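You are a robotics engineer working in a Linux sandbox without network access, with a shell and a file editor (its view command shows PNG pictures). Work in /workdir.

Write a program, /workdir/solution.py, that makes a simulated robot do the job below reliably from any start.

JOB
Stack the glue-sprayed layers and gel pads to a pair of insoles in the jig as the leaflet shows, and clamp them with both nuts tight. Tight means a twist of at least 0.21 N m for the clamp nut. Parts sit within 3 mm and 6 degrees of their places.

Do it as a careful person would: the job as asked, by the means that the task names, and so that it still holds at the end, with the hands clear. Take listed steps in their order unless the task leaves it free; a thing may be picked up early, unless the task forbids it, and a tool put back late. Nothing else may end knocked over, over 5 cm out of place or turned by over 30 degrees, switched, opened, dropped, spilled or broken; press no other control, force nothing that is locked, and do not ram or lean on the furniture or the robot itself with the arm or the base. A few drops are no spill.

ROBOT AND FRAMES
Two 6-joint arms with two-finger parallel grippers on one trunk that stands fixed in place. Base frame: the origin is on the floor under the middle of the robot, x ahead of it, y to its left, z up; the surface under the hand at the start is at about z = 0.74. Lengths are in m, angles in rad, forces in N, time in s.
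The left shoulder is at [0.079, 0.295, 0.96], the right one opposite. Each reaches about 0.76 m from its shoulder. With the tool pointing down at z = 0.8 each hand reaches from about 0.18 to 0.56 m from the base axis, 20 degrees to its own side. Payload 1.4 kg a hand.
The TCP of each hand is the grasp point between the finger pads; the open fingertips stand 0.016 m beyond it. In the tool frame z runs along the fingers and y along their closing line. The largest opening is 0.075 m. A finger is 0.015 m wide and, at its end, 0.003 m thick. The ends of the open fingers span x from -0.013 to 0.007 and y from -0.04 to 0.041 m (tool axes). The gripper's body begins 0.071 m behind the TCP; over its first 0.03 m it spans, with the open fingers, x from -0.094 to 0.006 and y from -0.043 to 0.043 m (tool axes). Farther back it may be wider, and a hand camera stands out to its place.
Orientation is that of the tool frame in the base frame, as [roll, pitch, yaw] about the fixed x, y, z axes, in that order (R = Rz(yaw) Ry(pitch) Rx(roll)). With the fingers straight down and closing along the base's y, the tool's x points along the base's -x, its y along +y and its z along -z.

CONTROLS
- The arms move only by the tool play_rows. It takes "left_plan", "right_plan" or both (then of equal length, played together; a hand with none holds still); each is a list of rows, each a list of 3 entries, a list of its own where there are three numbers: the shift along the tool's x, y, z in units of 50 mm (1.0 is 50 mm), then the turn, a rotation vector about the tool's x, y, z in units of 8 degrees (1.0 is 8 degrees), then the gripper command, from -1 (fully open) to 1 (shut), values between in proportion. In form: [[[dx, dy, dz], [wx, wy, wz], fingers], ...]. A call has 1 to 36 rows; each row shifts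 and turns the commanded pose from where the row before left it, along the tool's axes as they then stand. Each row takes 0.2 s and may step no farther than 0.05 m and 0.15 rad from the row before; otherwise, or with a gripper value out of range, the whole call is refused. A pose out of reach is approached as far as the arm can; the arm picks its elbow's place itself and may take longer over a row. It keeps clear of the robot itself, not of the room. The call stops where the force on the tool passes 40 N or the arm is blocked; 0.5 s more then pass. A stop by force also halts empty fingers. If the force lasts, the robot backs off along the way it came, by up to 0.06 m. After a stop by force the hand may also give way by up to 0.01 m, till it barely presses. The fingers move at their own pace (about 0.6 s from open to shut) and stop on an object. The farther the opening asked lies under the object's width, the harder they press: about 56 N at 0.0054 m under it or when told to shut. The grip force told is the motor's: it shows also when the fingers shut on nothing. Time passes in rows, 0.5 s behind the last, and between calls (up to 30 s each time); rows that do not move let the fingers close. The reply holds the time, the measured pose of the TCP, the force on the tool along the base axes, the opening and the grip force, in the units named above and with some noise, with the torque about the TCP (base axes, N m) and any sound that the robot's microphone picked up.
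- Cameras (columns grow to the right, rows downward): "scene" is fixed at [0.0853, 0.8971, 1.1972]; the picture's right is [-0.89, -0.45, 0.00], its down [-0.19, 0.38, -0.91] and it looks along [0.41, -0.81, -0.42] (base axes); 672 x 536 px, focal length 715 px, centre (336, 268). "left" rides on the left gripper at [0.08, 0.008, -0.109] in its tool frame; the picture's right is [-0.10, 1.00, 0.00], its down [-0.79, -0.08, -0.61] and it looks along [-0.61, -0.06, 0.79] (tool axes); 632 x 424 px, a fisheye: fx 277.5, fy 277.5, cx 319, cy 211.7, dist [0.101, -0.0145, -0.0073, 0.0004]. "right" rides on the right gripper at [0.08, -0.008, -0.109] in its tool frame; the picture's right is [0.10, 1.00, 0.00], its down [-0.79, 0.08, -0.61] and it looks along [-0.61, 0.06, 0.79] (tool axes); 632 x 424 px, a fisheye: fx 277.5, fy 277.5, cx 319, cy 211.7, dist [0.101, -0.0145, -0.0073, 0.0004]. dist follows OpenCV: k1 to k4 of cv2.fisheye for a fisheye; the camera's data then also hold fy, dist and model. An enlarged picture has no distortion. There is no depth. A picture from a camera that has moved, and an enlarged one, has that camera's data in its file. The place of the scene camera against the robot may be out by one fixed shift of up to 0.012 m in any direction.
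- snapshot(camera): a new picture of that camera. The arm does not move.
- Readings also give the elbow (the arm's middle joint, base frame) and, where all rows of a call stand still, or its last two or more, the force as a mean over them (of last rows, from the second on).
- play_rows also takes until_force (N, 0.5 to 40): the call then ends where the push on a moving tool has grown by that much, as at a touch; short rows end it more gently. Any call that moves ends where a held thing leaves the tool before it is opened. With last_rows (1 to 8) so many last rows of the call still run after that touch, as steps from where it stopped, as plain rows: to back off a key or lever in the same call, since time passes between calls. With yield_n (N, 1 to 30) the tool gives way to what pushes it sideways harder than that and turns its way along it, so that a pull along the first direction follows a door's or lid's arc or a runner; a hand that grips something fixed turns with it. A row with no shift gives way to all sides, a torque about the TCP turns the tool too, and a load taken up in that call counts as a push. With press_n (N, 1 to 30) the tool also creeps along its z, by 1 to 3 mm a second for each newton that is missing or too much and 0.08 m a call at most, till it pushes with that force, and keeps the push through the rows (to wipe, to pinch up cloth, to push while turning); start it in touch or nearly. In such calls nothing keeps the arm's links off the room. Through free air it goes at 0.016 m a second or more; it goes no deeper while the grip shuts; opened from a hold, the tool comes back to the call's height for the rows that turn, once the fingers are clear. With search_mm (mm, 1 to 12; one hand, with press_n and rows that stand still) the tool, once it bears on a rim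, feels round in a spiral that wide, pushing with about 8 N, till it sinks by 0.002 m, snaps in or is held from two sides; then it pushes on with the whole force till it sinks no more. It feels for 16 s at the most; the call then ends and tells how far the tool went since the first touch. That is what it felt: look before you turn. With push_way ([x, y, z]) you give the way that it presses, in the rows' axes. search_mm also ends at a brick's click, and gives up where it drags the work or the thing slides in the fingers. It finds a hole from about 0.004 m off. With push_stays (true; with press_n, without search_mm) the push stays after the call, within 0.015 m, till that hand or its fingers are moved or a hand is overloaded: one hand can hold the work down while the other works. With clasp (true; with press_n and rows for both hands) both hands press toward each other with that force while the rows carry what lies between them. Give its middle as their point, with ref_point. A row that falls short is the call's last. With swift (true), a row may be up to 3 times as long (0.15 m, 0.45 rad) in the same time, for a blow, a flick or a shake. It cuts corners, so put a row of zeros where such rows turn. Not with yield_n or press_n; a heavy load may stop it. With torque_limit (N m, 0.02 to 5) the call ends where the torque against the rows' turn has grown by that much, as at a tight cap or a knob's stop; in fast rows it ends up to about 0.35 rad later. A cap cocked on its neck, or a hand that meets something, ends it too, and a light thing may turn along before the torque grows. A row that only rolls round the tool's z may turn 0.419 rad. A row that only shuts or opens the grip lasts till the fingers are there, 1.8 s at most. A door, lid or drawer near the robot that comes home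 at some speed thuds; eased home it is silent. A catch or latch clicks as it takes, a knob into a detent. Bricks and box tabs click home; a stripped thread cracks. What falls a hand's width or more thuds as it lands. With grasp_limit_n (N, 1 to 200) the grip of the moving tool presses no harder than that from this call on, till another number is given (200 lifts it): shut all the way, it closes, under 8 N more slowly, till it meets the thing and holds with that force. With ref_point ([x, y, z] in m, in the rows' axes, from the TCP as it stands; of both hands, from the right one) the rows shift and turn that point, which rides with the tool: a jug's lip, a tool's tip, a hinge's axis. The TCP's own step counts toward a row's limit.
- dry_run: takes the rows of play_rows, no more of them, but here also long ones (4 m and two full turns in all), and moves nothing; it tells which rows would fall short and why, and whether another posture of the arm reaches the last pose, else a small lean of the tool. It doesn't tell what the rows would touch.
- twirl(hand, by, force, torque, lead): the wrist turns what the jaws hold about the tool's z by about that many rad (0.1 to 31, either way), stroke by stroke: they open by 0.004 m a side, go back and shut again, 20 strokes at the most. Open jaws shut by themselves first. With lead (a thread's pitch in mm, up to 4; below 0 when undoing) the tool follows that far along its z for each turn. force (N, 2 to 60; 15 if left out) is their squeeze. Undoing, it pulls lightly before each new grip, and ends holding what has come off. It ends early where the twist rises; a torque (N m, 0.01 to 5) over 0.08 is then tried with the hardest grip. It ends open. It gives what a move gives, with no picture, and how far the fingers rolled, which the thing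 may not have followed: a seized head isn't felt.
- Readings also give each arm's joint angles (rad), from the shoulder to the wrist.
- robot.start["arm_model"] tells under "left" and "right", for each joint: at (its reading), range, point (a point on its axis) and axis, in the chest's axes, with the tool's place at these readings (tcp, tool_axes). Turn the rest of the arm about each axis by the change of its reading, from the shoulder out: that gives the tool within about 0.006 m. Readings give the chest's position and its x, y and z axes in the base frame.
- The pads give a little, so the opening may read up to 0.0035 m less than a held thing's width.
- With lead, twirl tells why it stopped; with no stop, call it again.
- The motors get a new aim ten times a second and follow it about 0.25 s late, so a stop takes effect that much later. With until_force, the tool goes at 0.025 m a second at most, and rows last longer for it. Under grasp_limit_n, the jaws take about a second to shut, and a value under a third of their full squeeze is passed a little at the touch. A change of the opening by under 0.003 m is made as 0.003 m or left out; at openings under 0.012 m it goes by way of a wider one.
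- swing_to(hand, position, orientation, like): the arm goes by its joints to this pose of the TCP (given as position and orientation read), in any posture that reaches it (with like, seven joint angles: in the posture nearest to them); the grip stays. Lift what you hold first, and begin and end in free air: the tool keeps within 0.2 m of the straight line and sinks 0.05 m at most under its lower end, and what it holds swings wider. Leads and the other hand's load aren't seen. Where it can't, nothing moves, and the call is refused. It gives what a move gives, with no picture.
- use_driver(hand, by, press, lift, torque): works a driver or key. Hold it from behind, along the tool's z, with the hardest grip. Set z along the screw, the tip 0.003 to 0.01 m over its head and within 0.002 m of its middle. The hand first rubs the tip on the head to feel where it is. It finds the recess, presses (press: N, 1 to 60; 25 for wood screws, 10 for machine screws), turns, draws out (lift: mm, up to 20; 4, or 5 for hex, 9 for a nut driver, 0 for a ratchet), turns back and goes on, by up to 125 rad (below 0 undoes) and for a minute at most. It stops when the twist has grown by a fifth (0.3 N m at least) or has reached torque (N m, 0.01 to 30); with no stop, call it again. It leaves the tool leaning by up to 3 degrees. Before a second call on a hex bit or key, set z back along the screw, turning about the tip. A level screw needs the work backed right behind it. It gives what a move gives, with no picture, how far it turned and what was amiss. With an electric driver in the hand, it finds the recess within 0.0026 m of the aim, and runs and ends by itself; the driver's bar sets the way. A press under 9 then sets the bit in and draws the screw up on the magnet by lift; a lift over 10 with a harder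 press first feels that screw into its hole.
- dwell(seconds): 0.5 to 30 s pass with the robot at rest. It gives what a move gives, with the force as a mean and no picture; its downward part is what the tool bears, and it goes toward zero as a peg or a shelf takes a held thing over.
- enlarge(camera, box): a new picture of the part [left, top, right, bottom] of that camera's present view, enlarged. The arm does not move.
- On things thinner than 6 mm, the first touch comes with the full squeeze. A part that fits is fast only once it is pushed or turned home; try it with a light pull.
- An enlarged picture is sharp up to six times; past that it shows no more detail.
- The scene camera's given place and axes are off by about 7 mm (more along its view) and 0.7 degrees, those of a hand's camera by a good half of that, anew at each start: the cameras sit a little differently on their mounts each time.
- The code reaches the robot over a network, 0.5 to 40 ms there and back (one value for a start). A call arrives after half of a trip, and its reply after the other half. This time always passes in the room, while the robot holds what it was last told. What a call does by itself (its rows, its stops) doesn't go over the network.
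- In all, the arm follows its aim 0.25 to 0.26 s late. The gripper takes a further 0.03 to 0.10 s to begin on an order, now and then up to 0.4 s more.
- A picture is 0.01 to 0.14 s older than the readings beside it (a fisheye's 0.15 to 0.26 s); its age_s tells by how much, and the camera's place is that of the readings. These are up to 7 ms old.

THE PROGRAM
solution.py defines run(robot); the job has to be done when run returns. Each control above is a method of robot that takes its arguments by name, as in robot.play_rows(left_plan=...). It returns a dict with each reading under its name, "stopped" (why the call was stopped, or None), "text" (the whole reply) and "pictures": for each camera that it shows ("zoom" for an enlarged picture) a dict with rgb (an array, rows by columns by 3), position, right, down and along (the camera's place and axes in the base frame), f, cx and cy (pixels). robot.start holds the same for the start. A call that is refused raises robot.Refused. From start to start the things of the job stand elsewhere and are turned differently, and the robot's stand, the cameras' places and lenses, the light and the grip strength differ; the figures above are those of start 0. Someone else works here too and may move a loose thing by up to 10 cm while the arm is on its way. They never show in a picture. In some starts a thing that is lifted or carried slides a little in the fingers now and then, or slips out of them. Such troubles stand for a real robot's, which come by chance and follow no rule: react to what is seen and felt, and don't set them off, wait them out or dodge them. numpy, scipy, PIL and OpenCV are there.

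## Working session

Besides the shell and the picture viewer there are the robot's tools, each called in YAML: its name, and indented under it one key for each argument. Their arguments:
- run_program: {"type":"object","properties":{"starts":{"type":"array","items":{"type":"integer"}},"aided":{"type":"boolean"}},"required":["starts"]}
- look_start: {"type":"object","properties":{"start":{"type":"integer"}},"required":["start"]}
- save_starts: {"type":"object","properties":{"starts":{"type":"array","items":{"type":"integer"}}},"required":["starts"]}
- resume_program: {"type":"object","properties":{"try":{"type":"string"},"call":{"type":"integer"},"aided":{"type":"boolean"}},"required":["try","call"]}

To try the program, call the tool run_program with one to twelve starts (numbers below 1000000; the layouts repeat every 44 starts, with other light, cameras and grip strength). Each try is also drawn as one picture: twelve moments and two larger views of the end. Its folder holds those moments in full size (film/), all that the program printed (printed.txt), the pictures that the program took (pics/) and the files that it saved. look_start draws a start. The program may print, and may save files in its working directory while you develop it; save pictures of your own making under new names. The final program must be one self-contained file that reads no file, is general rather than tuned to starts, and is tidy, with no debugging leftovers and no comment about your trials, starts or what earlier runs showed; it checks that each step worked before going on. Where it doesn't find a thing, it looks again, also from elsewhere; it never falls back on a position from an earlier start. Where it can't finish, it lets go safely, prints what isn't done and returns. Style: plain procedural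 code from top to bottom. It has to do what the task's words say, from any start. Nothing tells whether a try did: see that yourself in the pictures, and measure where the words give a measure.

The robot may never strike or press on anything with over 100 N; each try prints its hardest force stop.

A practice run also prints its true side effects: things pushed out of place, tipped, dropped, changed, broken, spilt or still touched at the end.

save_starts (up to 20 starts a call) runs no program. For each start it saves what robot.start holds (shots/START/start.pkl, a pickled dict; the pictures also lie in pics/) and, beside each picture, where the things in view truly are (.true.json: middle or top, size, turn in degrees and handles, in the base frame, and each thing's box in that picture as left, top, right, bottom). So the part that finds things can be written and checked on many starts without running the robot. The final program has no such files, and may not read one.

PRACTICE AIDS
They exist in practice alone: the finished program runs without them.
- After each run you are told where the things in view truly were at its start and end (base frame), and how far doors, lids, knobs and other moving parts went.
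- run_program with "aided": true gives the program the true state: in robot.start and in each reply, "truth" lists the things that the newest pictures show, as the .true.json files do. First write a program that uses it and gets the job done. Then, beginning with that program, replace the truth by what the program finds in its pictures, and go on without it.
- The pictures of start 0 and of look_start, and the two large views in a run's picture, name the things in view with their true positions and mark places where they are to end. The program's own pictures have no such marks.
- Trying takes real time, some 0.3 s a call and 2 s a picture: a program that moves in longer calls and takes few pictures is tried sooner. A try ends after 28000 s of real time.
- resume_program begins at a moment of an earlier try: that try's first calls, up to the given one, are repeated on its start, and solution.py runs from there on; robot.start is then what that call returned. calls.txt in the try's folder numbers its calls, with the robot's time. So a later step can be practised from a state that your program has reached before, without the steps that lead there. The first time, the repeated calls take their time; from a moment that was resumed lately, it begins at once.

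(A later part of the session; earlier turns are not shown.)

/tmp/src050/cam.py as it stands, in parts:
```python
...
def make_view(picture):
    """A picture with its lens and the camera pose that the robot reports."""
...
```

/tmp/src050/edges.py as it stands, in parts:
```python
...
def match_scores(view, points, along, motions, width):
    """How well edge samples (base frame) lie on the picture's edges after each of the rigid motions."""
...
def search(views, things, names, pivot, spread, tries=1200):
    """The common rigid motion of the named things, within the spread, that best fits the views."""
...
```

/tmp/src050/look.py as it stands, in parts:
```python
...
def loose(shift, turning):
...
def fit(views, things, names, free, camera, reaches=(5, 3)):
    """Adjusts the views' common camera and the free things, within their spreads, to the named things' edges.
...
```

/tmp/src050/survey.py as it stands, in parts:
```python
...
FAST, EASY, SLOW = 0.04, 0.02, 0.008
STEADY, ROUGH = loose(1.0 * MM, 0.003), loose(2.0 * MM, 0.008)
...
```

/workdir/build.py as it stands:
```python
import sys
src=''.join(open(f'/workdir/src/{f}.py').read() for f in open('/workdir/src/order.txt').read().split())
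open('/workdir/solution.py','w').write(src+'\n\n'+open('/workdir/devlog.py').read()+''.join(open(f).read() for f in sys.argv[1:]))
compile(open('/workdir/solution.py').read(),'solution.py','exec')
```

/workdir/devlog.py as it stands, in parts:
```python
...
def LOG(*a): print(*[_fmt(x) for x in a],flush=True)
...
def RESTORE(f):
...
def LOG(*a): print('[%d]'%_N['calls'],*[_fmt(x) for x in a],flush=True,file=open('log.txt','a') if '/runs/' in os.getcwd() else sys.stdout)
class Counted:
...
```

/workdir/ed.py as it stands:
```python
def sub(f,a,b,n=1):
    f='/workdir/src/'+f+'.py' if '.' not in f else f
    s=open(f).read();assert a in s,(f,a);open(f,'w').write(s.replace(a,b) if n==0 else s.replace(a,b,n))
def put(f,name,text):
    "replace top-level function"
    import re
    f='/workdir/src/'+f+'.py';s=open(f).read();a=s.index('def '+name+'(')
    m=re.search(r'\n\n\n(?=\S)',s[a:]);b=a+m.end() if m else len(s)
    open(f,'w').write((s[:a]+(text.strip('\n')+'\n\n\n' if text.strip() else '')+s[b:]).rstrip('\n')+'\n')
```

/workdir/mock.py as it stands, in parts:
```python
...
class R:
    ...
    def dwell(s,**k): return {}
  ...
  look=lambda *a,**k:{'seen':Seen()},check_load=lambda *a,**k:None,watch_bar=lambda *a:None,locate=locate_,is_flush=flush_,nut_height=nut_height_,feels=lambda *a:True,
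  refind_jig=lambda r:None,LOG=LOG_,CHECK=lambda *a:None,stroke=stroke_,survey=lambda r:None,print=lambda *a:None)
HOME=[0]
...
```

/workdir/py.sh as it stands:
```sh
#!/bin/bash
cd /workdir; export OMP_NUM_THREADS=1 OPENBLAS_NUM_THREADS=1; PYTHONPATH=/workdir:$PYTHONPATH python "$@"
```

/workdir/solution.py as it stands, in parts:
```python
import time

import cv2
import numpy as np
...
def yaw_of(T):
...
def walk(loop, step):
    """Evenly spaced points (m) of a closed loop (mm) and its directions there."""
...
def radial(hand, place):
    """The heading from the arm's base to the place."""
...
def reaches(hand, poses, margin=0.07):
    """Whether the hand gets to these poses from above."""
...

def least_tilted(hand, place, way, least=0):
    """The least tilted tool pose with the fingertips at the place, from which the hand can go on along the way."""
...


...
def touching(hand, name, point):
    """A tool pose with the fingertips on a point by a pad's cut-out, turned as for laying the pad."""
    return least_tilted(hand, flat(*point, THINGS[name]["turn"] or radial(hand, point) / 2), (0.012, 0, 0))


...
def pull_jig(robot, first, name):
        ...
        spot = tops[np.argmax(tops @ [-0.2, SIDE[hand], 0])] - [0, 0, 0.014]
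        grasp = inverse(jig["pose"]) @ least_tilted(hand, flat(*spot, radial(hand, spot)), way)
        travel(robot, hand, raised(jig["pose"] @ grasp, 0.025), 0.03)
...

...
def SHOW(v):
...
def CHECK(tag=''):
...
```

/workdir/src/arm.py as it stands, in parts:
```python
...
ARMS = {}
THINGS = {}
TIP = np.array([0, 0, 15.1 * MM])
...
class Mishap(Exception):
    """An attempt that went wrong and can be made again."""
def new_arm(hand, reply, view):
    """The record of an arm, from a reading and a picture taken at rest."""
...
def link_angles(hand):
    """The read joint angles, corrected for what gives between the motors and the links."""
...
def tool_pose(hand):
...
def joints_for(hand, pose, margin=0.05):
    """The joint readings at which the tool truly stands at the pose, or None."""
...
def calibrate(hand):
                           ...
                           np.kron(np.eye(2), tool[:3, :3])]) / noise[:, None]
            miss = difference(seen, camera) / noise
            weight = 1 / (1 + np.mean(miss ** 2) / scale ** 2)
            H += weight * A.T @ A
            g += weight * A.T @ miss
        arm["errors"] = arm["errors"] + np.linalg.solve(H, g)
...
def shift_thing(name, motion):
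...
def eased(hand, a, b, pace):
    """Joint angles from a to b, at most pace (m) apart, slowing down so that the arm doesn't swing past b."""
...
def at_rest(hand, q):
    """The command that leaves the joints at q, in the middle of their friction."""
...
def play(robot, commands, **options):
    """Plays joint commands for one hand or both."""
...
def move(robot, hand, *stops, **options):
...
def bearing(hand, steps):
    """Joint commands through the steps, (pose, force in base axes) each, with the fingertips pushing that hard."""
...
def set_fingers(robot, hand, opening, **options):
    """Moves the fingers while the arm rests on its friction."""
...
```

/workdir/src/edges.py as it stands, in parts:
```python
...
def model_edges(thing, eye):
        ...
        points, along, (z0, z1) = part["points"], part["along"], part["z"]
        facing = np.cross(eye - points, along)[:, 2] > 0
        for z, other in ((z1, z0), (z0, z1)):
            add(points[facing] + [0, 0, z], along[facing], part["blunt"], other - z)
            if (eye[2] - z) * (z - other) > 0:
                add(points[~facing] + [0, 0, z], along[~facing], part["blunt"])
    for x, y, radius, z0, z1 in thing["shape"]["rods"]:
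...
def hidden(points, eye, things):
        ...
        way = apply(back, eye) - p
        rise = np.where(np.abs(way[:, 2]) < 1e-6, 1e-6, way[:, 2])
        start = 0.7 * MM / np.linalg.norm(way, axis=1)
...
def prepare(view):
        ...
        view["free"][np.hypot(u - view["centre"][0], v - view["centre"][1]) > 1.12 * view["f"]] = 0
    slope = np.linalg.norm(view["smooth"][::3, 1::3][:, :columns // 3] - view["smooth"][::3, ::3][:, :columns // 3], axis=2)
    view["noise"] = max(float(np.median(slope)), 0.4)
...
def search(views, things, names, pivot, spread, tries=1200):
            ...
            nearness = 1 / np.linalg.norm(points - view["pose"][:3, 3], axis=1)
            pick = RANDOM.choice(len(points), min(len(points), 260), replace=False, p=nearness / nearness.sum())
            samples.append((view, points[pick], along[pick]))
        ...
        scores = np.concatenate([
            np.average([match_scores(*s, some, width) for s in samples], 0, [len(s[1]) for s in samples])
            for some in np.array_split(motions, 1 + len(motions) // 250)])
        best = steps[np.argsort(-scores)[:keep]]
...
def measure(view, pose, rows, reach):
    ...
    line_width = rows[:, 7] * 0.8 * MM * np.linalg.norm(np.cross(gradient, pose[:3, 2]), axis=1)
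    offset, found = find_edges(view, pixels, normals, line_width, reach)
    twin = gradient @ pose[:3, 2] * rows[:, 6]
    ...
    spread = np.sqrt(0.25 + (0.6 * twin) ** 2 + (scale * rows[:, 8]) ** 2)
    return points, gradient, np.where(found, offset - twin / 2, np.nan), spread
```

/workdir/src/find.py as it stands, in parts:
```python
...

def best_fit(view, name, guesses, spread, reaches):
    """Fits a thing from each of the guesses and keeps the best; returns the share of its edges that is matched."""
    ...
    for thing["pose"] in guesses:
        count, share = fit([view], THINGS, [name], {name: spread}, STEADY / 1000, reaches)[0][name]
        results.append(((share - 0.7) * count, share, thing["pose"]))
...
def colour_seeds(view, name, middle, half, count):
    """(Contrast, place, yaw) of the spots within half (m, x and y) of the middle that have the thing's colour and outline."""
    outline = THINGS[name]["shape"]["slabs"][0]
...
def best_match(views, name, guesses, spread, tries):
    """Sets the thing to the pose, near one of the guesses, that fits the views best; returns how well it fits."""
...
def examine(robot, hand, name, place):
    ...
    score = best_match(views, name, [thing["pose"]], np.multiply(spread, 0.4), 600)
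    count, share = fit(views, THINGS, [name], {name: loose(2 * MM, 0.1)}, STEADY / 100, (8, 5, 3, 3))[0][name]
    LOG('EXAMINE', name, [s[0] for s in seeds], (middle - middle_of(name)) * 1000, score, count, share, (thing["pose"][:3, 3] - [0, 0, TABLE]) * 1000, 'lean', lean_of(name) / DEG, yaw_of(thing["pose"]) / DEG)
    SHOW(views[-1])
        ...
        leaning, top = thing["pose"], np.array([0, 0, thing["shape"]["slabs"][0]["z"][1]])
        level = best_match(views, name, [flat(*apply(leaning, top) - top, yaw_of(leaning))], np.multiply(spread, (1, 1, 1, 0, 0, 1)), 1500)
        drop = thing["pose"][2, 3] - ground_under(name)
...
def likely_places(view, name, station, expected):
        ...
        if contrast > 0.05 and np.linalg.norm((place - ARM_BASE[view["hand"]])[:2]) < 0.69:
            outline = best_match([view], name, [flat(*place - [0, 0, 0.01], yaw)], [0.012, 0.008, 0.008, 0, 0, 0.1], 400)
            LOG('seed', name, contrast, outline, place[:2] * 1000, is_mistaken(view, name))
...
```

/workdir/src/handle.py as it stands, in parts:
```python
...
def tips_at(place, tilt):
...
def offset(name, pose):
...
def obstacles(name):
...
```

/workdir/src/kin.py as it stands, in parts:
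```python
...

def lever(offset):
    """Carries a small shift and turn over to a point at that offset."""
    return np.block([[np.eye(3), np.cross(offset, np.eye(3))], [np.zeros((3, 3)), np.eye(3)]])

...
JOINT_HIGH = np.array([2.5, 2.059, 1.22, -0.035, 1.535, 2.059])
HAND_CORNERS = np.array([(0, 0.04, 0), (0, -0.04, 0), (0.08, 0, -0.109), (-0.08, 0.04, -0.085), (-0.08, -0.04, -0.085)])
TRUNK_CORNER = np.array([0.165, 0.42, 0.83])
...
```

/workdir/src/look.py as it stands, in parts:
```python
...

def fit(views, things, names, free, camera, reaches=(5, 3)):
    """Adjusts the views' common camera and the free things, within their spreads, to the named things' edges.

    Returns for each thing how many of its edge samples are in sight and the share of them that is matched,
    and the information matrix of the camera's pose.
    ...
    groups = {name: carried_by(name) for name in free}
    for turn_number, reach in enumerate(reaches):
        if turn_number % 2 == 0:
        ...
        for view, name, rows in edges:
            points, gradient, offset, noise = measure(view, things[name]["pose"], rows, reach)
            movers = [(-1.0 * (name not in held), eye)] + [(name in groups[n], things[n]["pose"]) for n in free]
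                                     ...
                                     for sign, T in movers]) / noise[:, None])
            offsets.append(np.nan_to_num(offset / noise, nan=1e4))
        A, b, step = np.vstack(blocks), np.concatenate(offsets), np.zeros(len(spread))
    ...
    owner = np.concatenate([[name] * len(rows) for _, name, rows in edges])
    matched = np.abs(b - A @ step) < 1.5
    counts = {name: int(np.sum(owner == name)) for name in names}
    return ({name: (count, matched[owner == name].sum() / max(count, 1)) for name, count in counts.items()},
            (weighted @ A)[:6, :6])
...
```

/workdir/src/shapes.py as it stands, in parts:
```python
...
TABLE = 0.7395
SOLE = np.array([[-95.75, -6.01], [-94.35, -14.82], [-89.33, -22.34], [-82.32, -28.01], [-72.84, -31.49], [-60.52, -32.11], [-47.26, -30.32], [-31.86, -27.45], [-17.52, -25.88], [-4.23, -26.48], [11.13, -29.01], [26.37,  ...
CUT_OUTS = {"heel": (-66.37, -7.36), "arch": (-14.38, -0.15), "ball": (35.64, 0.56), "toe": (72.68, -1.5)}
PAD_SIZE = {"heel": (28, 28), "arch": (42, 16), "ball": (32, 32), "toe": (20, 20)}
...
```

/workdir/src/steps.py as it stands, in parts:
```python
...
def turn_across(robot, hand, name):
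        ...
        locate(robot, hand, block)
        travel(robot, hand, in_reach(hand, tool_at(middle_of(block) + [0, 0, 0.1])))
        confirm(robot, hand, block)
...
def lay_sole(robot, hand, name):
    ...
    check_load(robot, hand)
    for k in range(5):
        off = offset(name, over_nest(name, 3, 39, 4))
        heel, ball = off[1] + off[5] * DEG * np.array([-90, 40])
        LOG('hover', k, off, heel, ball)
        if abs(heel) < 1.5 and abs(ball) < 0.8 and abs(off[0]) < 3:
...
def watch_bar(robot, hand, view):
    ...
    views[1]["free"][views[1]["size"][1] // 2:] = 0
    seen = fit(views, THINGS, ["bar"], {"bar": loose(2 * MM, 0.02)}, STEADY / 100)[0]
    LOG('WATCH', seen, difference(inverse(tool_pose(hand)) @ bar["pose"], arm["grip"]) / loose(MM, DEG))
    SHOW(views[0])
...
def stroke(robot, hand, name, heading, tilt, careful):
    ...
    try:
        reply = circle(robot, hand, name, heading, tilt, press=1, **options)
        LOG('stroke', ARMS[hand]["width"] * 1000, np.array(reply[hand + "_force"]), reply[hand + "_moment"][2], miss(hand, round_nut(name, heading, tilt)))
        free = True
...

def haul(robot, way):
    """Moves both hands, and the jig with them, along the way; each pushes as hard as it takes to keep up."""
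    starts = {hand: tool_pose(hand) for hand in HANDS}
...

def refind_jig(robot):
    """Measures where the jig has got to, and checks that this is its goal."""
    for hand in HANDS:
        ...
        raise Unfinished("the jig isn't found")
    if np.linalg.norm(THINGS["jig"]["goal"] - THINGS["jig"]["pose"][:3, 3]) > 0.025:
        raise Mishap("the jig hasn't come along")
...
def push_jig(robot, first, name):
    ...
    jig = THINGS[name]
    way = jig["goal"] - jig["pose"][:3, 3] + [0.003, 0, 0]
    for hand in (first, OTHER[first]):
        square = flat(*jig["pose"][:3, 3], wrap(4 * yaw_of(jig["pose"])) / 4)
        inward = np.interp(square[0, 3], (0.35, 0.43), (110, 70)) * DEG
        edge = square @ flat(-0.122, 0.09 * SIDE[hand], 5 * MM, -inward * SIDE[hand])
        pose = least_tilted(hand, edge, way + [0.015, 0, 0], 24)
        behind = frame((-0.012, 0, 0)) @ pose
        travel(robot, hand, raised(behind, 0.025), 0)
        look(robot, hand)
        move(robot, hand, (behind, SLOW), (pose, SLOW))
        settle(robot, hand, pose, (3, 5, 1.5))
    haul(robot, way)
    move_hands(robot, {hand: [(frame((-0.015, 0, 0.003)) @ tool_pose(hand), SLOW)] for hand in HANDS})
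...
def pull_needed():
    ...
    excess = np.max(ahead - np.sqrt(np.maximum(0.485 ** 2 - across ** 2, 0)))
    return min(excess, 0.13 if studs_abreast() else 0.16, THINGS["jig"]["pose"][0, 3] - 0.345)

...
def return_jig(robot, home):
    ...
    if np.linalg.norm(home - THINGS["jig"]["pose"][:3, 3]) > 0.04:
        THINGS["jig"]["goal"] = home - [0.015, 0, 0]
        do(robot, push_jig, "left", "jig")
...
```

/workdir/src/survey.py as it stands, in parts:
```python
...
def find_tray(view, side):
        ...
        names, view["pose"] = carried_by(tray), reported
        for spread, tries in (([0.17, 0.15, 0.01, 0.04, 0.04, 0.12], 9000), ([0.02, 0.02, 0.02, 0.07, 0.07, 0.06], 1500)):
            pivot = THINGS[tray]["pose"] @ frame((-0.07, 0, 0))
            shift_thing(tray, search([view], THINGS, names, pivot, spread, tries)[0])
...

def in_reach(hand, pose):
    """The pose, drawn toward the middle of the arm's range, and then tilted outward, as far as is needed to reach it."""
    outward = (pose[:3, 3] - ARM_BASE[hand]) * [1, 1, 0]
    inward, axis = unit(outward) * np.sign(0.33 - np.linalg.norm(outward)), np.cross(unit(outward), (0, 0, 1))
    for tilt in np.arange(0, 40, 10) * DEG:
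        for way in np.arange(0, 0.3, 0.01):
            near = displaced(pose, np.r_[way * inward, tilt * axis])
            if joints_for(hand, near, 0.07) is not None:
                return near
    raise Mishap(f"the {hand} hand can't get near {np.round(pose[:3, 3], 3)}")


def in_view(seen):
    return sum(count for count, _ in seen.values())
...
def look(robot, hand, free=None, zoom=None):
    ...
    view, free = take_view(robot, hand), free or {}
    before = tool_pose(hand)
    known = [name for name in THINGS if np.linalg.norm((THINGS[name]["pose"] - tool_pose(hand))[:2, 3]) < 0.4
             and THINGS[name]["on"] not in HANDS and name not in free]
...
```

View /workdir/runs/054_start66/film.png

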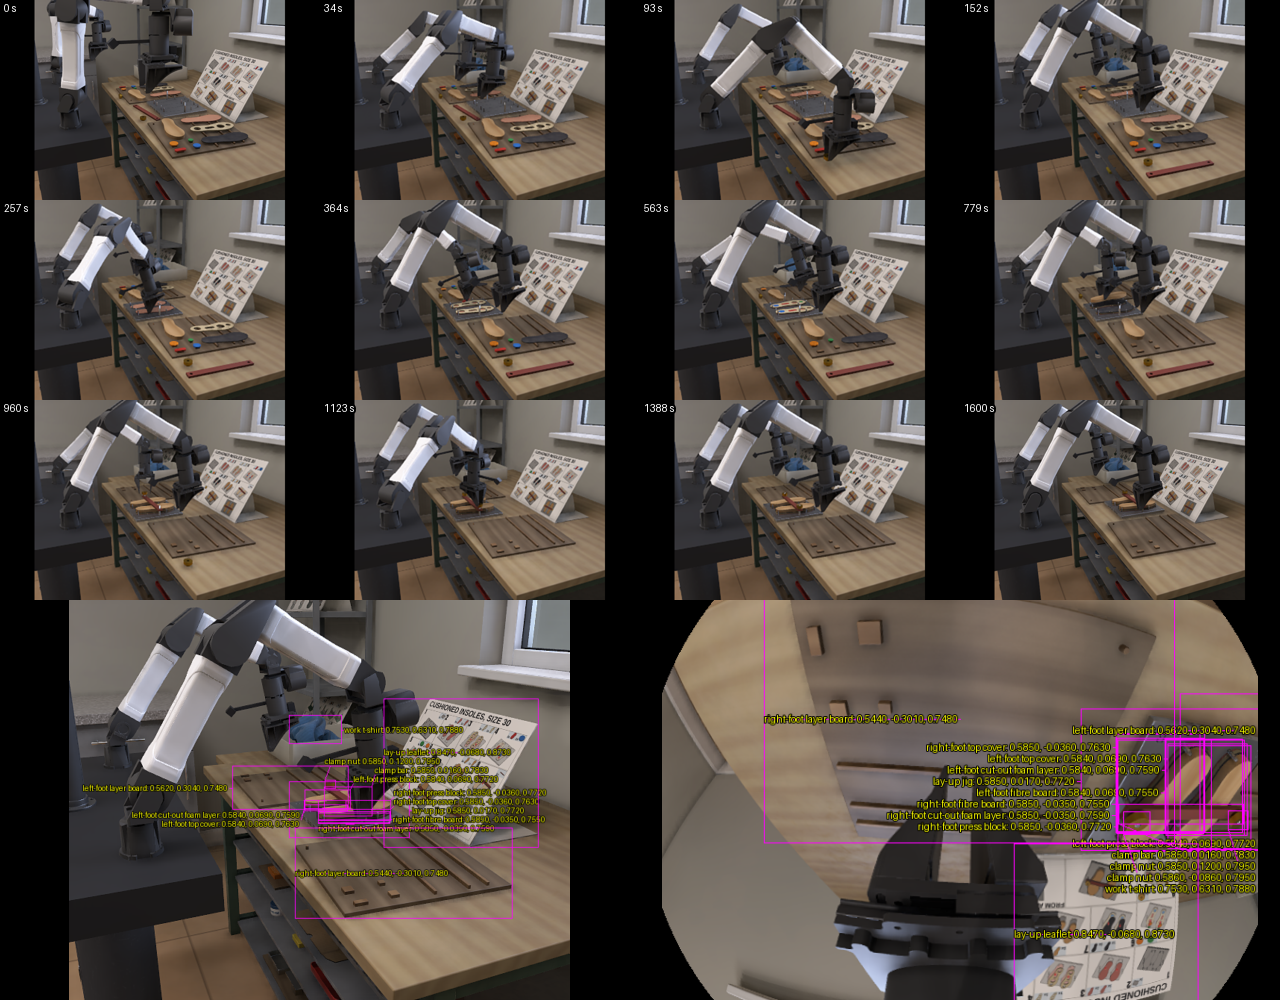

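```bash
cd /workdir; cat > exp/d1.py <<'EOF'
def run(robot):
    robot=Counted(robot)
    reply=robot.dwell(seconds=1)
    for h in HANDS: ARMS[h]=new_arm(h,reply,make_view(robot.snapshot(camera=h)["pictures"][h]))
    h='left'
    for op in (0.075,0):
      set_fingers(robot,h,op)
      for a,t in ((90,24),(110,24),(125,30)):
        ok=[]
        for x in (0.24,0.23,0.22,0.21,0.2,0.19):
            T=tips_at(flat(x,0,TABLE+0.003,-a*DEG),t*DEG)
            P=[forward(h,ARMS[h]['command'])[0],frame((0.05,0,0.1))@T,T]
            rows=[[((inverse(A)@B)[:3,3]/0.05).tolist(),(turn_vector((inverse(A)@B)[:3,:3])/(8*DEG)).tolist(),1-op/0.0375] for A,B in zip(P,P[1:])]
            r=robot._r.dry_run(left_plan=rows)
            ok.append((x,'body' not in r['text'] and 'short' not in r['text']))
        print(op,a,t,ok)
    print(r['text'])
EOF
python build.py exp/d1.py
```

```text
(no output)
```

run_program:
  starts: [20]
  aided: true

```text
start 20: the program ran to its end; ended at 6 s after 41 calls; force stops 0; side effects: none; picture: runs/055_start20/film.png
truly, at the start (base frame, m): lay-up jig middle [0.465, -0.09, 0.772], turned 91.0 degrees; left-foot fibre board middle [0.522, 0.127, 0.758], turned -87.0 degrees; left-foot cut-out foam layer middle [0.517, 0.226, 0.759], turned -87.0 degrees; left-foot top cover middle [0.511, 0.326, 0.758], turned -87.0 degrees; left-foot press block middle [0.357, 0.162, 0.756], turned 3.0 degrees; heel gel pad middle [0.382, 0.338, 0.758], turned -87.0 degrees; arch gel pad middle [0.314, 0.345, 0.758], turned -87.0 degrees; ball gel pad middle [0.311, 0.294, 0.758], turned -87.0 degrees; toe gel pad middle [0.382, 0.291, 0.758], turned -87.0 degrees; right-foot fibre board middle [0.506, -0.31, 0.758],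 turned -91.0 degrees; right-foot cut-out foam layer middle [0.504, -0.41, 0.759], turned -91.0 degrees; right-foot top cover middle [0.502, -0.51, 0.758], turned -91.0 degrees; right-foot press block middle [0.342, -0.352, 0.756], turned 179.0 degrees; heel gel pad middle [0.373, -0.527, 0.758], turned -91.0 degrees; arch gel pad middle [0.305, -0.536, 0.758], turned -91.0 degrees; ball gel pad middle [0.301, -0.485, 0.758], turned -91.0 degrees
truly, at the end (base frame, m): lay-up jig middle [0.465, -0.09, 0.772], turned 91.0 degrees; left-foot fibre board middle [0.522, 0.127, 0.758], turned -87.0 degrees; left-foot cut-out foam layer middle [0.517, 0.226, 0.759], turned -87.0 degrees; left-foot top cover middle [0.511, 0.326, 0.758], turned -87.0 degrees; left-foot press block middle [0.357, 0.162, 0.756], turned 3.0 degrees; heel gel pad middle [0.382, 0.338, 0.758], turned -87.0 degrees; arch gel pad middle [0.314, 0.345, 0.758], turned -87.0 degrees; ball gel pad middle [0.311, 0.294, 0.758], turned -87.0 degrees; toe gel pad middle [0.382, 0.291, 0.758], turned -87.0 degrees; right-foot fibre board middle [0.506, -0.31, 0.758], turned -91.0 degrees; right-foot cut-out foam layer middle [0.504, -0.41, 0.759], turned -91.0 degrees; right-foot top cover middle [0.502, -0.51, 0.758], turned -91.0 degrees; right-foot press block middle [0.342, -0.352, 0.756], turned 179.0 degrees; heel gel pad middle [0.373, -0.527, 0.758], turned -91.0 degrees; arch gel pad middle [0.305, -0.536, 0.758], turned -91.0 degrees; ball gel pad middle [0.301, -0.485, 0.758], turned -91.0 degrees
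0.075 90 24 [(0.24, True), (0.23, True), (0.22, False), (0.21, False), (0.2, False), (0.19, False)]
0.075 110 24 [(0.24, False), (0.23, False), (0.22, False), (0.21, False), (0.2, False), (0.19, False)]
0.075 125 30 [(0.24, False), (0.23, False), (0.22, False), (0.21, False), (0.2, False), (0.19, False)]
0 90 24 [(0.24, True), (0.23, True), (0.22, True), (0.21, True), (0.2, False), (0.19, False)]
0 110 24 [(0.24, True), (0.23, True), (0.22, True), (0.21, True), (0.2, False), (0.19, False)]
0 125 30 [(0.24, True), (0.23, True), (0.22, True), (0.21, True), (0.2, False), (0.19, False)]
left hand would fall short: row 2 (row 2: the arm would meet the robot's body; short by 0.024 m and 0.0 rad; no clear posture reaches the last pose from here; it does with the tool turned by [-0.052, 0.244, -0.087] rad about the base axes)
```

```bash
cd /workdir; cat > /tmp/e.py <<'EOF'
from ed import *
sub('steps','(0.35, 0.43), (110, 70))','(0.37, 0.45), (90, 70))')
sub('kin','[(0, 0.04, 0), (0, -0.04, 0),','[(0, 0.02, 0), (0, -0.02, 0),')
sub('steps','0.09 * SIDE[hand], 5 * MM, -inward','0.09 * SIDE[hand], 1 * MM, -inward')
sub('steps','''        move(robot, hand, (behind, SLOW), (pose, SLOW))
        settle(robot, hand, pose, (3, 5, 1.5))
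    haul(robot, way)''','''        move(robot, hand, (raised(behind, 3 * MM), SLOW), (pose, SLOW))
        settle(robot, hand, pose, (3, 5, 1.5))
    haul(robot, way, [6.5, 0, -1.5])''')
sub('steps','''    haul(robot, way)
''','''    haul(robot, way, [-4, 0, 0])
''')
put('steps','haul','''
def haul(robot, way, force):
    """Moves both hands, and the jig with them, along the way; each raises its force (N) until it keeps up."""
    starts = {hand: tool_pose(hand) for hand in HANDS}
    forces = {hand: np.array(force) for hand in HANDS}
    origin = THINGS["jig"]["pose"][:3, 3]
    shares = np.linspace(0, 1, int(np.linalg.norm(way) / 0.003) + 2)[1:]
    for part in np.array_split(shares, len(shares) // 5 + 1) + [shares[-1:]]:
        play(robot, {hand: bearing(hand, [(frame(share * way) @ starts[hand], forces[hand]) for share in part])
                     for hand in HANDS})
        gone = np.array([apply(tool_pose(hand), TIP) - apply(starts[hand], TIP) for hand in HANDS])
        LOG('haul', *(part[-1] * way - gone) * 1000, forces)
        if np.ptp(gone[:, 0]) > 0.03:
            break
        shift_thing("jig", frame((origin + gone.mean(0) - THINGS["jig"]["pose"][:3, 3]) * [1, 1, 0]))
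        for hand, short in zip(HANDS, part[-1] * way - gone):
            forces[hand] = np.clip(forces[hand] + 100 * short, [-14, -2, -2.5], [14, 2, 2])
    play(robot, {hand: eased(hand, ARMS[hand]["command"], at_rest(hand, link_angles(hand)), SLOW / 2) for hand in HANDS})
''')
EOF
PYTHONPATH=. python /tmp/e.py; ./py.sh mock.py "[180]" "[(0.465,-0.09)]"; python build.py exp/p1.py
```

```text
0.465 -0.09 180 FAIL ["the left hand can't get near [0.211 0.006 0.839]", "the jig isn't in place"] [   0. -140.   50.] [  0. -74. 116.] 
```

resume_program:
  try: "050_start66"
  call: 777

```text
start 66: the program ran to its end; ended at 1538 s after 30 calls; force stops 0; side effects: none; picture: runs/056_start66/film.png
truly, at the start (base frame, m): lay-up jig middle [0.595, 0.01, 0.772], turned -90.0 degrees; left-foot fibre board middle [0.627, 0.209, 0.758], turned -91.0 degrees; left-foot cut-out foam layer middle [0.629, 0.309, 0.759], turned -91.0 degrees; left-foot top cover middle [0.63, 0.409, 0.758], turned -91.0 degrees; left-foot press block middle [0.465, 0.256, 0.756], turned -1.0 degrees; heel gel pad middle [0.502, 0.43, 0.758], turned -91.0 degrees; arch gel pad middle [0.434, 0.441, 0.758], turned -91.0 degrees; ball gel pad middle [0.429, 0.391, 0.758], turned -91.0 degrees; toe gel pad middle [0.498, 0.383, 0.758], turned -91.0 degrees; right-foot fibre board middle [0.617, -0.212, 0.758], turned -95.0 degrees; right-foot cut-out foam layer middle [0.609, -0.312, 0.759], turned -95.0 degrees; right-foot top cover middle [0.601, -0.412, 0.758], turned -95.0 degrees; right-foot press block middle [0.452, -0.244, 0.756], turned 175.0 degrees; heel gel pad middle [0.472, -0.42, 0.758], turned -95.0 degrees; arch gel pad middle [0.403, -0.425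, 0.758], turned -95.0 degrees; ball gel pad middle [0.402, -0.375, 0.758], turned -95.0 degrees
truly, at the end (base frame, m): lay-up jig middle [0.603, 0.016, 0.772], turned -89.0 degrees; left-foot fibre board middle [0.602, 0.069, 0.755], turned -89.0 degrees; left-foot cut-out foam layer middle [0.602, 0.069, 0.759], turned -89.0 degrees; left-foot top cover middle [0.602, 0.068, 0.763], turned -89.0 degrees; left-foot press block middle [0.602, 0.068, 0.772], turned -89.0 degrees; right-foot fibre board middle [0.603, -0.036, 0.755], turned -89.0 degrees; right-foot cut-out foam layer middle [0.603, -0.036, 0.759], turned -89.0 degrees; right-foot top cover middle [0.603, -0.037, 0.763], turned -90.0 degrees; right-foot press block middle [0.603, -0.037, 0.772], turned -90.0 degrees; clamp bar middle [0.602, 0.015, 0.783], turned -89.0 degrees; clamp nut middle [0.602, 0.119, 0.795], turned -10.0 degrees; clamp nut middle [0.604, -0.087, 0.795], turned -33.0 degrees; left-foot layer board middle [0.562, 0.304, 0.748], turned -91.0 degrees; right-foot layer board middle [0.544, -0.301, 0.748], turned -95.0 degrees; work t-shirt middle [0.753, 0.631, 0.788], its own corners (two of the hem, then the upper outer ends) [[0.761, 0.537, 0.748], [0.734, 0.642, 0.746], [0.882, 0.551, 0.756], [0.693, 0.562, 0.745]], the middle of its top edge [0.785, 0.742, 0.748], 12% lying open; lay-up leaflet middle [0.847, -0.068, 0.873], turned -91.0 degrees
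truly, parts that move: mailer left front ear turns from 90 (shut) to 0 (open) degrees: -0 at the start, -0 to -0 on the way, -0 at the end; mailer front wall turns from 90 (shut) to 0 (open) degrees: 0 at the start, 0 to 0 on the way, 0 at the end; mailer right front ear turns from 90 (shut) to 0 (open) degrees: -0 at the start, -0 to -0 on the way, -0 at the end
```

```bash
cd /workdir; grep -v look runs/056_start66/log.txt | cut -c1-200
```

```text
[777] resume 0.00/050_start66/st/c777.pkl
[782] settled 0 [0.6 0.1 0.9]
[786] settled 0 [0.4 1.0 0.8]
[787] haul [15.9 0.8 -0.1] [15.3 1.3 -0.1] left:[6.5 0.0 -1.5] right:[6.5 0.0 -1.5]
[788] haul [32.1 1.2 -0.5] [31.3 1.7 -0.6] left:[8.1 0.1 -1.5] right:[8.0 0.1 -1.5]
[789] haul [1.9 -1.9 -1.7] [1.1 -0.8 -1.7] left:[11.3 0.2 -1.6] right:[11.2 0.3 -1.6]
[790] haul [-6.7 -1.4 -4.2] [-7.9 -3.2 -4.8] left:[11.5 0.0 -1.7] right:[11.3 0.2 -1.7]
[791] haul [-10.9 0.4 -4.3] [-12.4 -3.9 -5.0] left:[10.8 -0.1 -2.1] right:[10.5 -0.1 -2.2]
[792] haul [4.2 0.7 -3.7] [2.5 -3.2 -3.3] left:[9.7 -0.1 -2.5] right:[9.2 -0.5 -2.5]
[793] haul [11.4 1.0 -4.8] [9.2 -2.5 -4.3] left:[10.2 -0.0 -2.5] right:[9.5 -0.8 -2.5]
[794] haul [-18.0 1.2 -4.7] [-21.8 -0.9 -5.0] left:[11.3 0.1 -2.5] right:[10.4 -1.1 -2.5]
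[795] haul [-18.7 0.9 -5.0] [-22.8 -0.5 -5.2] left:[9.5 0.2 -2.5] right:[8.2 -1.2 -2.5]
[802] JIG AT [624 30.8] 5.59 448/0.74
[802] === checkpoint jig clock 1528.40 real 125 cpu 3
```

```bash
cd /workdir; cat > /tmp/e.py <<'EOF'
from ed import *
sub('steps','behind = frame((-0.012, 0, 0)) @ pose','behind = frame((-0.007, 0, 0)) @ pose')
sub('steps','''    way = jig["goal"] - jig["pose"][:3, 3] + [0.003, 0, 0]''','''    way = jig["goal"] - jig["pose"][:3, 3] - [0.012, 0, 0]''')
sub('steps','home - [0.015, 0, 0]','home')
sub('steps','[6.5, 0, -1.5]','[6.5, 0, -2]')
sub('steps','[-14, -2, -2.5]','[-14, -2, -3]')
sub('steps','''def refind_jig(robot):
    """Measures where the jig has got to, and checks that this is its goal."""''','''def refind_jig(robot, tolerance):
    """Measures where the jig has got to, and checks that this is within the tolerance (m) of its goal."""''')
sub('steps','''THINGS["jig"]["pose"][:3, 3]) > 0.025:''','''THINGS["jig"]["pose"][:3, 3]) > tolerance:''')
sub('steps','''0.03)
    refind_jig(robot)''','''0.03)
    refind_jig(robot, 0.025)''')
sub('steps','''    refind_jig(robot)''','''    refind_jig(robot, 0.04)''')
sub('steps','[0, 3] - 0.345)','[0, 3] - 0.35)')
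put('survey','in_reach','''
def in_reach(hand, pose):
    """The nearest pose in reach: drawn toward the middle of the arm's range or off the trunk, or else also tilted."""
    outward = (pose[:3, 3] - ARM_BASE[hand]) * [1, 1, 0]
    inward, axis = unit(outward) * np.sign(0.33 - np.linalg.norm(outward)), np.cross(unit(outward), (0, 0, 1))
    for tilt in np.arange(0, 40, 10) * DEG:
        for way in np.arange(0, 0.3, 0.01):
            for shift in (way * inward, (min(way, 0.04), 0, 0)):
                near = displaced(pose, np.r_[shift, tilt * axis])
                if joints_for(hand, near, 0.07) is not None:
                    return near
    raise Mishap(f"the {hand} hand can't get near {np.round(pose[:3, 3], 3)}")
''')
EOF
PYTHONPATH=. python /tmp/e.py; sed -i 's/refind_jig=lambda r:None/refind_jig=lambda *r:None/' mock.py; ./py.sh mock.py "[180]" "[(0.465,-0.09)]" v; cat > /tmp/d.py <<'EOF'
from dev import *
RESTORE('runs/050_start54/st/v137.pkl');t=time.time()
sole_grasp('left','left foam',seat('left foam'));print(time.time()-t)
v=RESTORE('runs/050_start60/st/v315.pkl');print(is_empty(v,'right heel'))
# snags in ordinary picks of earlier runs
import re
for run in sorted(glob.glob('runs/050*')+glob.glob('runs/049*')):
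    for l in open(run+'/log.txt'):
        m=re.match(r'\[(\d+)\] BEFORE (\w+(?: [a-z]+)?) ',l)
        if m:
            RESTORE(f'{run}/st/v{int(m[1]):03d}.pkl');n=m[2];h='right' if n=='bar' else n.split()[0]
            T=raised(tool_pose(h),-THINGS[n]["shape"]["slabs"][0]["z"][1]-0.012);s=snag(n,T,obstacles(n))
            if s>0: print(run,m[1],n,round(s,1))
EOF
./py.sh /tmp/d.py
```

```text
0.465 -0.09 180 FAIL ["the right hand doesn't reach [ 0.228 -0.18   0.74 ]", "the jig isn't in place"] [   0. -140.   50.] [  0. -75. 115.] bba2 lbo0 lbo36/-6(52) rbo0 rbo0 lfo0 lfo36/-6(52) rfo0 rfo0 lar10 rar0 lhe18 rhe0 lto0 rto0 lba0 rba0 lco0 lco36/-6(52) rco0 rco0 lbl38 rbl0 bba2
[137] grasp left foam 18.00 0.00 -60.00 73.00
0.13973760604858398
[315] empty 1.15 -0.24
True
runs/049_start20 165 right board 1.1
runs/049_start52 590 bar 2.3
runs/049_start52 620 bar 4.1
runs/049_start62 65 right nut 1.8
runs/050_start54 137 left foam 7.0
runs/050_start54 145 left foam 6.7
runs/050_start54 153 left foam 7.7
runs/050_start54 161 left foam 8.1
runs/050_start54 169 left foam 7.5
runs/050_start54 177 left foam 8.0
runs/050_start54 185 left foam 7.4
runs/050_start54 193 left foam 8.6
runs/050_start54 201 left foam 7.4
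```

```bash
cd /workdir; cat > /tmp/e.py <<'EOF'
from ed import *
put('handle','least_tilted','''
def least_tilted(hand, point, headings, way, least=0):
    """The least tilted tool pose with the fingertips at the point, from which the hand can go on along the way."""
    for margin, heading, tilt in product((0.07, 0.04), headings, range(least, 48, 2)):
        pose = tips_at(flat(*point, heading), tilt * DEG)
        if reaches(hand, [pose, frame(way) @ pose], margin):
            return pose
    raise Mishap(f"the {hand} hand doesn't reach {np.round(point, 3)}")
''')
sub('kin','import time\n','import time\nfrom itertools import product\n')
sub('steps','flat(*point, THINGS[name]["turn"] or radial(hand, point) / 2), (0.012','point, [THINGS[name]["turn"] or radial(hand, point) / 2], (0.012')
sub('steps','flat(*spot, radial(hand, spot)), way)','spot, [radial(hand, spot)], way)')
sub('steps','''        inward = np.interp(square[0, 3], (0.37, 0.45), (90, 70)) * DEG
        edge = square @ flat(-0.122, 0.09 * SIDE[hand], 1 * MM, -inward * SIDE[hand])
        pose = least_tilted(hand, edge, way + [0.015, 0, 0], 24)
        behind = frame((-0.007, 0, 0)) @ pose
''','''        headings = yaw_of(square) - np.array([70, 90, 110]) * SIDE[hand] * DEG
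        behind = least_tilted(hand, apply(square, (-0.129, 0.09 * SIDE[hand], MM)), headings, way + [0.02, 0, 0], 24)
        pose = frame((0.007, 0, 0)) @ behind
''')
EOF
PYTHONPATH=. python /tmp/e.py; ./py.sh mock.py "[180]" "[(0.465,-0.09)]" &  ./py.sh mock.py "[0,-94]" "[(0.645,-0.04),(0.645,0.06),(0.595,-0.09)]"; wait
cat > final.py <<'EOF'
"strip LOG/SHOW/CHECK statements from the sources"
import ast,re,sys
src=''.join(open(f'/workdir/src/{f}.py').read() for f in open('/workdir/src/order.txt').read().split())
lines=src.split('\n');drop=set()
for node in ast.walk(ast.parse(src)):
    if isinstance(node,ast.Expr) and isinstance(node.value,ast.Call) and getattr(node.value.func,'id','') in('LOG','SHOW','CHECK'):
        drop|=set(range(node.lineno-1,node.end_lineno))
out='\n'.join(l for k,l in enumerate(lines) if k not in drop and not l.endswith('# DEV'))
compile(out,'solution.py','exec');open(sys.argv[1] if len(sys.argv)>1 else '/workdir/solution.py','w').write(out)
EOF
python final.py /tmp/final.py; python -m pyflakes /tmp/final.py; awk 'length>120{print FILENAME":"NR": "length}' /tmp/final.py; wc /tmp/final.py; python - <<'EOF'
import ast,re
s=open('/tmp/final.py').read();t=ast.parse(s)
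names=[n.name for n in t.body if isinstance(n,(ast.FunctionDef,ast.ClassDef))]+[x.id for n in t.body if isinstance(n,ast.Assign) for tg in n.targets for x in ast.walk(tg) if isinstance(x,ast.Name)]
print('unused',[n for n in names if len(re.findall(r'\b'+n+r'\b',s))<2])
for f in t.body:
    if isinstance(f,ast.FunctionDef):
        st={x.id for x in ast.walk(f) if isinstance(x,ast.Name) and isinstance(x.ctx,ast.Store)}|{a.arg for a in f.args.args};ld={x.id for x in ast.walk(f) if isinstance(x,ast.Name) and isinstance(x.ctx,ast.Load)}
        if st-ld-{'_'}: print(f.name,st-ld-{'_'})
        if st&set(names): print('  shadows',f.name,st&set(names))
EOF
```

```text
0.465 -0.09 180 ok [   0. -140.   50.] [  0. -75. 115.] 
0.645 -0.04 0 ok [ 24. -98.  47.] [  8. -76. 114.] 
0.645 0.06 0 ok [   8. -112.   78.] [ 28. -41.  99.] 
0.595 -0.09 0 ok [  12. -130.   60.] [  0. -80. 110.] 
0.645 -0.04 -94 ok [   4. -141.   49.] [ 44. -24.  76.] 
0.645 0.06 -94 ok [ 44. -75.  25.] [  8. -46. 144.] 
0.595 -0.09 -94 ok [   4. -150.   40.] [ 32. -52.  98.] 
/tmp/final.py:192: 614
/tmp/final.py:420: 124
/tmp/final.py:925: 122
/tmp/final.py:1193: 126
/tmp/final.py:1299: 139
/tmp/final.py:1314: 121
/tmp/final.py:1412: 121
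/tmp/final.py:1589: 121
/tmp/final.py:1661: 122
/tmp/final.py:1674: 123
/tmp/final.py:1676: 126
/tmp/final.py:1702: 124
/tmp/final.py:1713: 128
/tmp/final.py:1835: 122
/tmp/final.py:1839: 121
/tmp/final.py:1928: 121
/tmp/final.py:2003: 123
/tmp/final.py:2097: 121
/tmp/final.py:2105: 125
/tmp/final.py:2159: 121
  2268  14150 108308 /tmp/final.py
unused ['rays']
  shadows lever {'offset'}
  shadows model_edges {'facing'}
  shadows hidden {'rise'}
  shadows search {'pick'}
  shadows measure {'offset'}
  shadows calibrate {'miss'}
  shadows fit {'matched', 'reaches', 'offset'}
look {'before'}
  shadows best_fit {'reaches'}
examine {'share'}
lay_sole {'k'}
watch_bar {'seen'}
stroke {'reply'}
python3.13: No module named pyflakes
```

```bash
cd /workdir; cat > /tmp/e.py <<'EOF'
from ed import *
import re,textwrap
put('cam','rays','')
s=open('src/shapes.py').read();m=re.search(r'SOLE = np.array\((.*)\)\n',s);pts=eval(m[1])
rows=[', '.join('(%g, %g)'%tuple(p) for p in pts[k:k+6]) for k in range(0,len(pts),6)]
sub('shapes',m[0],'SOLE = np.array([\n    '+',\n    '.join(rows)+'])\n')
sub('kin','def lever(offset):','def lever(arm):');sub('kin','np.cross(offset, np.eye(3))','np.cross(arm, np.eye(3))');sub('kin','a point at that offset','the point at the end of that lever arm')
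sub('edges','''        facing = np.cross''','''        front = np.cross''');sub('edges','[facing]','[front]',0);sub('edges','[~facing]','[~front]',0)
sub('edges','        rise = np.where','        climb = np.where');sub('edges','/ rise','/ climb',0)
sub('edges','pick = RANDOM','some = RANDOM');sub('edges','[pick]','[some]',0)
sub('edges','match_scores(*s, some, width)','match_scores(*s, batch, width)');sub('edges','for some in np.array_split','for batch in np.array_split')
sub('edges','    offset, found = find_edges','    shift, found = find_edges');sub('edges','found, offset - twin','found, shift - twin')
sub('edges','''    slope = np.linalg.norm(view["smooth"][::3, 1::3][:, :columns // 3] - view["smooth"][::3, ::3][:, :columns // 3], axis=2)''','''    slope = np.linalg.norm(np.diff(view["smooth"][::3], axis=1)[:, ::3], axis=2)''')
sub('arm','miss = difference(seen','error = difference(seen');sub('arm','np.mean(miss ** 2)','np.mean(error ** 2)');sub('arm','A.T @ miss','A.T @ error')
sub('look','camera, reaches=(5, 3))','camera, windows=(5, 3))');sub('look','enumerate(reaches)','enumerate(windows)')
sub('look','gradient, offset, noise','gradient, shift, noise');sub('look','(offset / noise','(shift / noise')
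sub('look','    matched = np.abs','    close = np.abs');sub('look','matched[owner','close[owner')
sub('look','''    Returns for each thing how many''','''    There is one round for each of the windows (px) within which the edges are sought.
    Returns for each thing how many''')
sub('find','spread, reaches)','spread, windows)');sub('find','1000, reaches)','1000, windows)')
sub('survey','    before = tool_pose(hand)\n','    before = tool_pose(hand)  # DEV\n')
sub('survey','''        for spread, tries in (([0.17, 0.15, 0.01, 0.04, 0.04, 0.12], 9000), ([0.02, 0.02, 0.02, 0.07, 0.07, 0.06], 1500)):''','''        for spread, tries in (([0.17, 0.15, 0.01, 0.04, 0.04, 0.12], 9000),
                              ([0.02, 0.02, 0.02, 0.07, 0.07, 0.06], 1500)):''')
sub('find','''"""(Contrast, place, yaw) of the spots within half (m, x and y) of the middle that have the thing's colour and outline."""''','''"""(Contrast, place, yaw) of the spots within half (m) of the middle that have the thing's colour and outline."""''')
sub('find','''        level = best_match(views, name, [flat(*apply(leaning, top) - top, yaw_of(leaning))], np.multiply(spread, (1, 1, 1, 0, 0, 1)), 1500)''','''        guess = flat(*apply(leaning, top) - top, yaw_of(leaning))
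        level = best_match(views, name, [guess], np.multiply(spread, (1, 1, 1, 0, 0, 1)), 1500)''')
sub('find','''    count, share = fit(views, THINGS, [name], {name: loose(2 * MM, 0.1)}''','''    count, _ = fit(views, THINGS, [name], {name: loose(2 * MM, 0.1)}''');sub('find','score, count, share,','score, count, _,')
sub('find','''            outline = best_match([view], name, [flat(*place - [0, 0, 0.01], yaw)], [0.012, 0.008, 0.008, 0, 0, 0.1], 400)''','''            guess = flat(*place - [0, 0, 0.01], yaw)
            outline = best_match([view], name, [guess], [0.012, 0.008, 0.008, 0, 0, 0.1], 400)''')
sub('steps','''    for k in range(5):
        off = offset(name, over_nest''','''    for _ in range(5):
        off = offset(name, over_nest''');sub('steps',"LOG('hover', k,","LOG('hover', _,")
sub('steps','''    seen = fit(views, THINGS, ["bar"], {"bar": loose(2 * MM, 0.02)}, STEADY / 100)[0]
    LOG('WATCH', seen,''','''    fit(views, THINGS, ["bar"], {"bar": loose(2 * MM, 0.02)}, STEADY / 100)
    LOG('WATCH',''')
sub('steps','''        reply = circle(robot, hand, name, heading, tilt, press=1, **options)
        LOG('stroke', ARMS[hand]["width"] * 1000, np.array(reply[hand + "_force"]), reply[hand + "_moment"][2],''','''        circle(robot, hand, name, heading, tilt, press=1, **options)
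        LOG('stroke', ARMS[hand]["width"] * 1000,''')
EOF
PYTHONPATH=. python /tmp/e.py; python final.py /tmp/final.py;  awk 'length>120{print NR": "$0}' /tmp/final.py
```

```text
1409:     tried = sum(np.linalg.norm(difference(tool, pose) / loose(0.015, 0.2)) < 1 for pose in THINGS[name].get("tried", []))
1586:             bear(robot, hand, [(heel @ flat(0, 0, 0, share * 1.2 * DEG) @ inverse(heel) @ tool, 0.4 * share * low[:3, 1])
1658:     """Whether a pad lies flush in its cut-out; if not, finds how it leans on the rim or lies on the foam, or loses it."""
1671:     share = best_fit(view, name, guesses, np.array([1.5 * MM, 1.5 * MM, 0.5 * MM, 0.05, 0.05, 0.04 * spin]), (10, 6, 4, 3))
1673:     outline, eye = apply(rim @ pad["pose"], visible_edges(view, THINGS, [name])[name][:, :3]), apply(rim, view["pose"][:3, 3])
1699:     bear(robot, hand, [(tips(5, height), [0, 0, -force]) for height, force in ((6, 0), (3, 0), (0, 1), (0, 2.5), (0, 2.5))])
1710:         bear(robot, hand, [(holding_at(hand, over_cut_out(hand, name, ahead, height, pitch)), place[:3, :3] @ [-back, 0, -down])
1832:     """Puts the held thing's bore over a stud: leaning, it catches the stud's rim, and is righted while it bears on it."""
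1836:         return holding_at(hand, pitched(top @ frame((ahead * MM, 0, height * MM)), -bore / 2 * MM, pitch * DEG) @ turned)
1925:     view = look(robot, hand, free, zoom=middle_of(name) if nut["pose"][2, 3] < TABLE + (LEVEL["nut"] + 3) * MM else None)
2000:             stand_nut(robot, hand, name, apply(THINGS[hand + " tray"]["pose"], (-0.19, -0.04 * SIDE[hand], TRAY_TOP * MM)))
2094:     play(robot, {hand: eased(hand, ARMS[hand]["command"], at_rest(hand, link_angles(hand)), SLOW / 2) for hand in HANDS})
2102:     travel(robot, "left", in_reach("left", tool_at(THINGS["jig"]["pose"][:3, 3] + [-0.02, 0.12, 0.14], -30 * DEG, 15 * DEG)))
2156:     ahead, across, _ = np.transpose([spot - ARM_BASE[hand] for hand in HANDS for spot in (stud_top(hand), waists[hand])])
```

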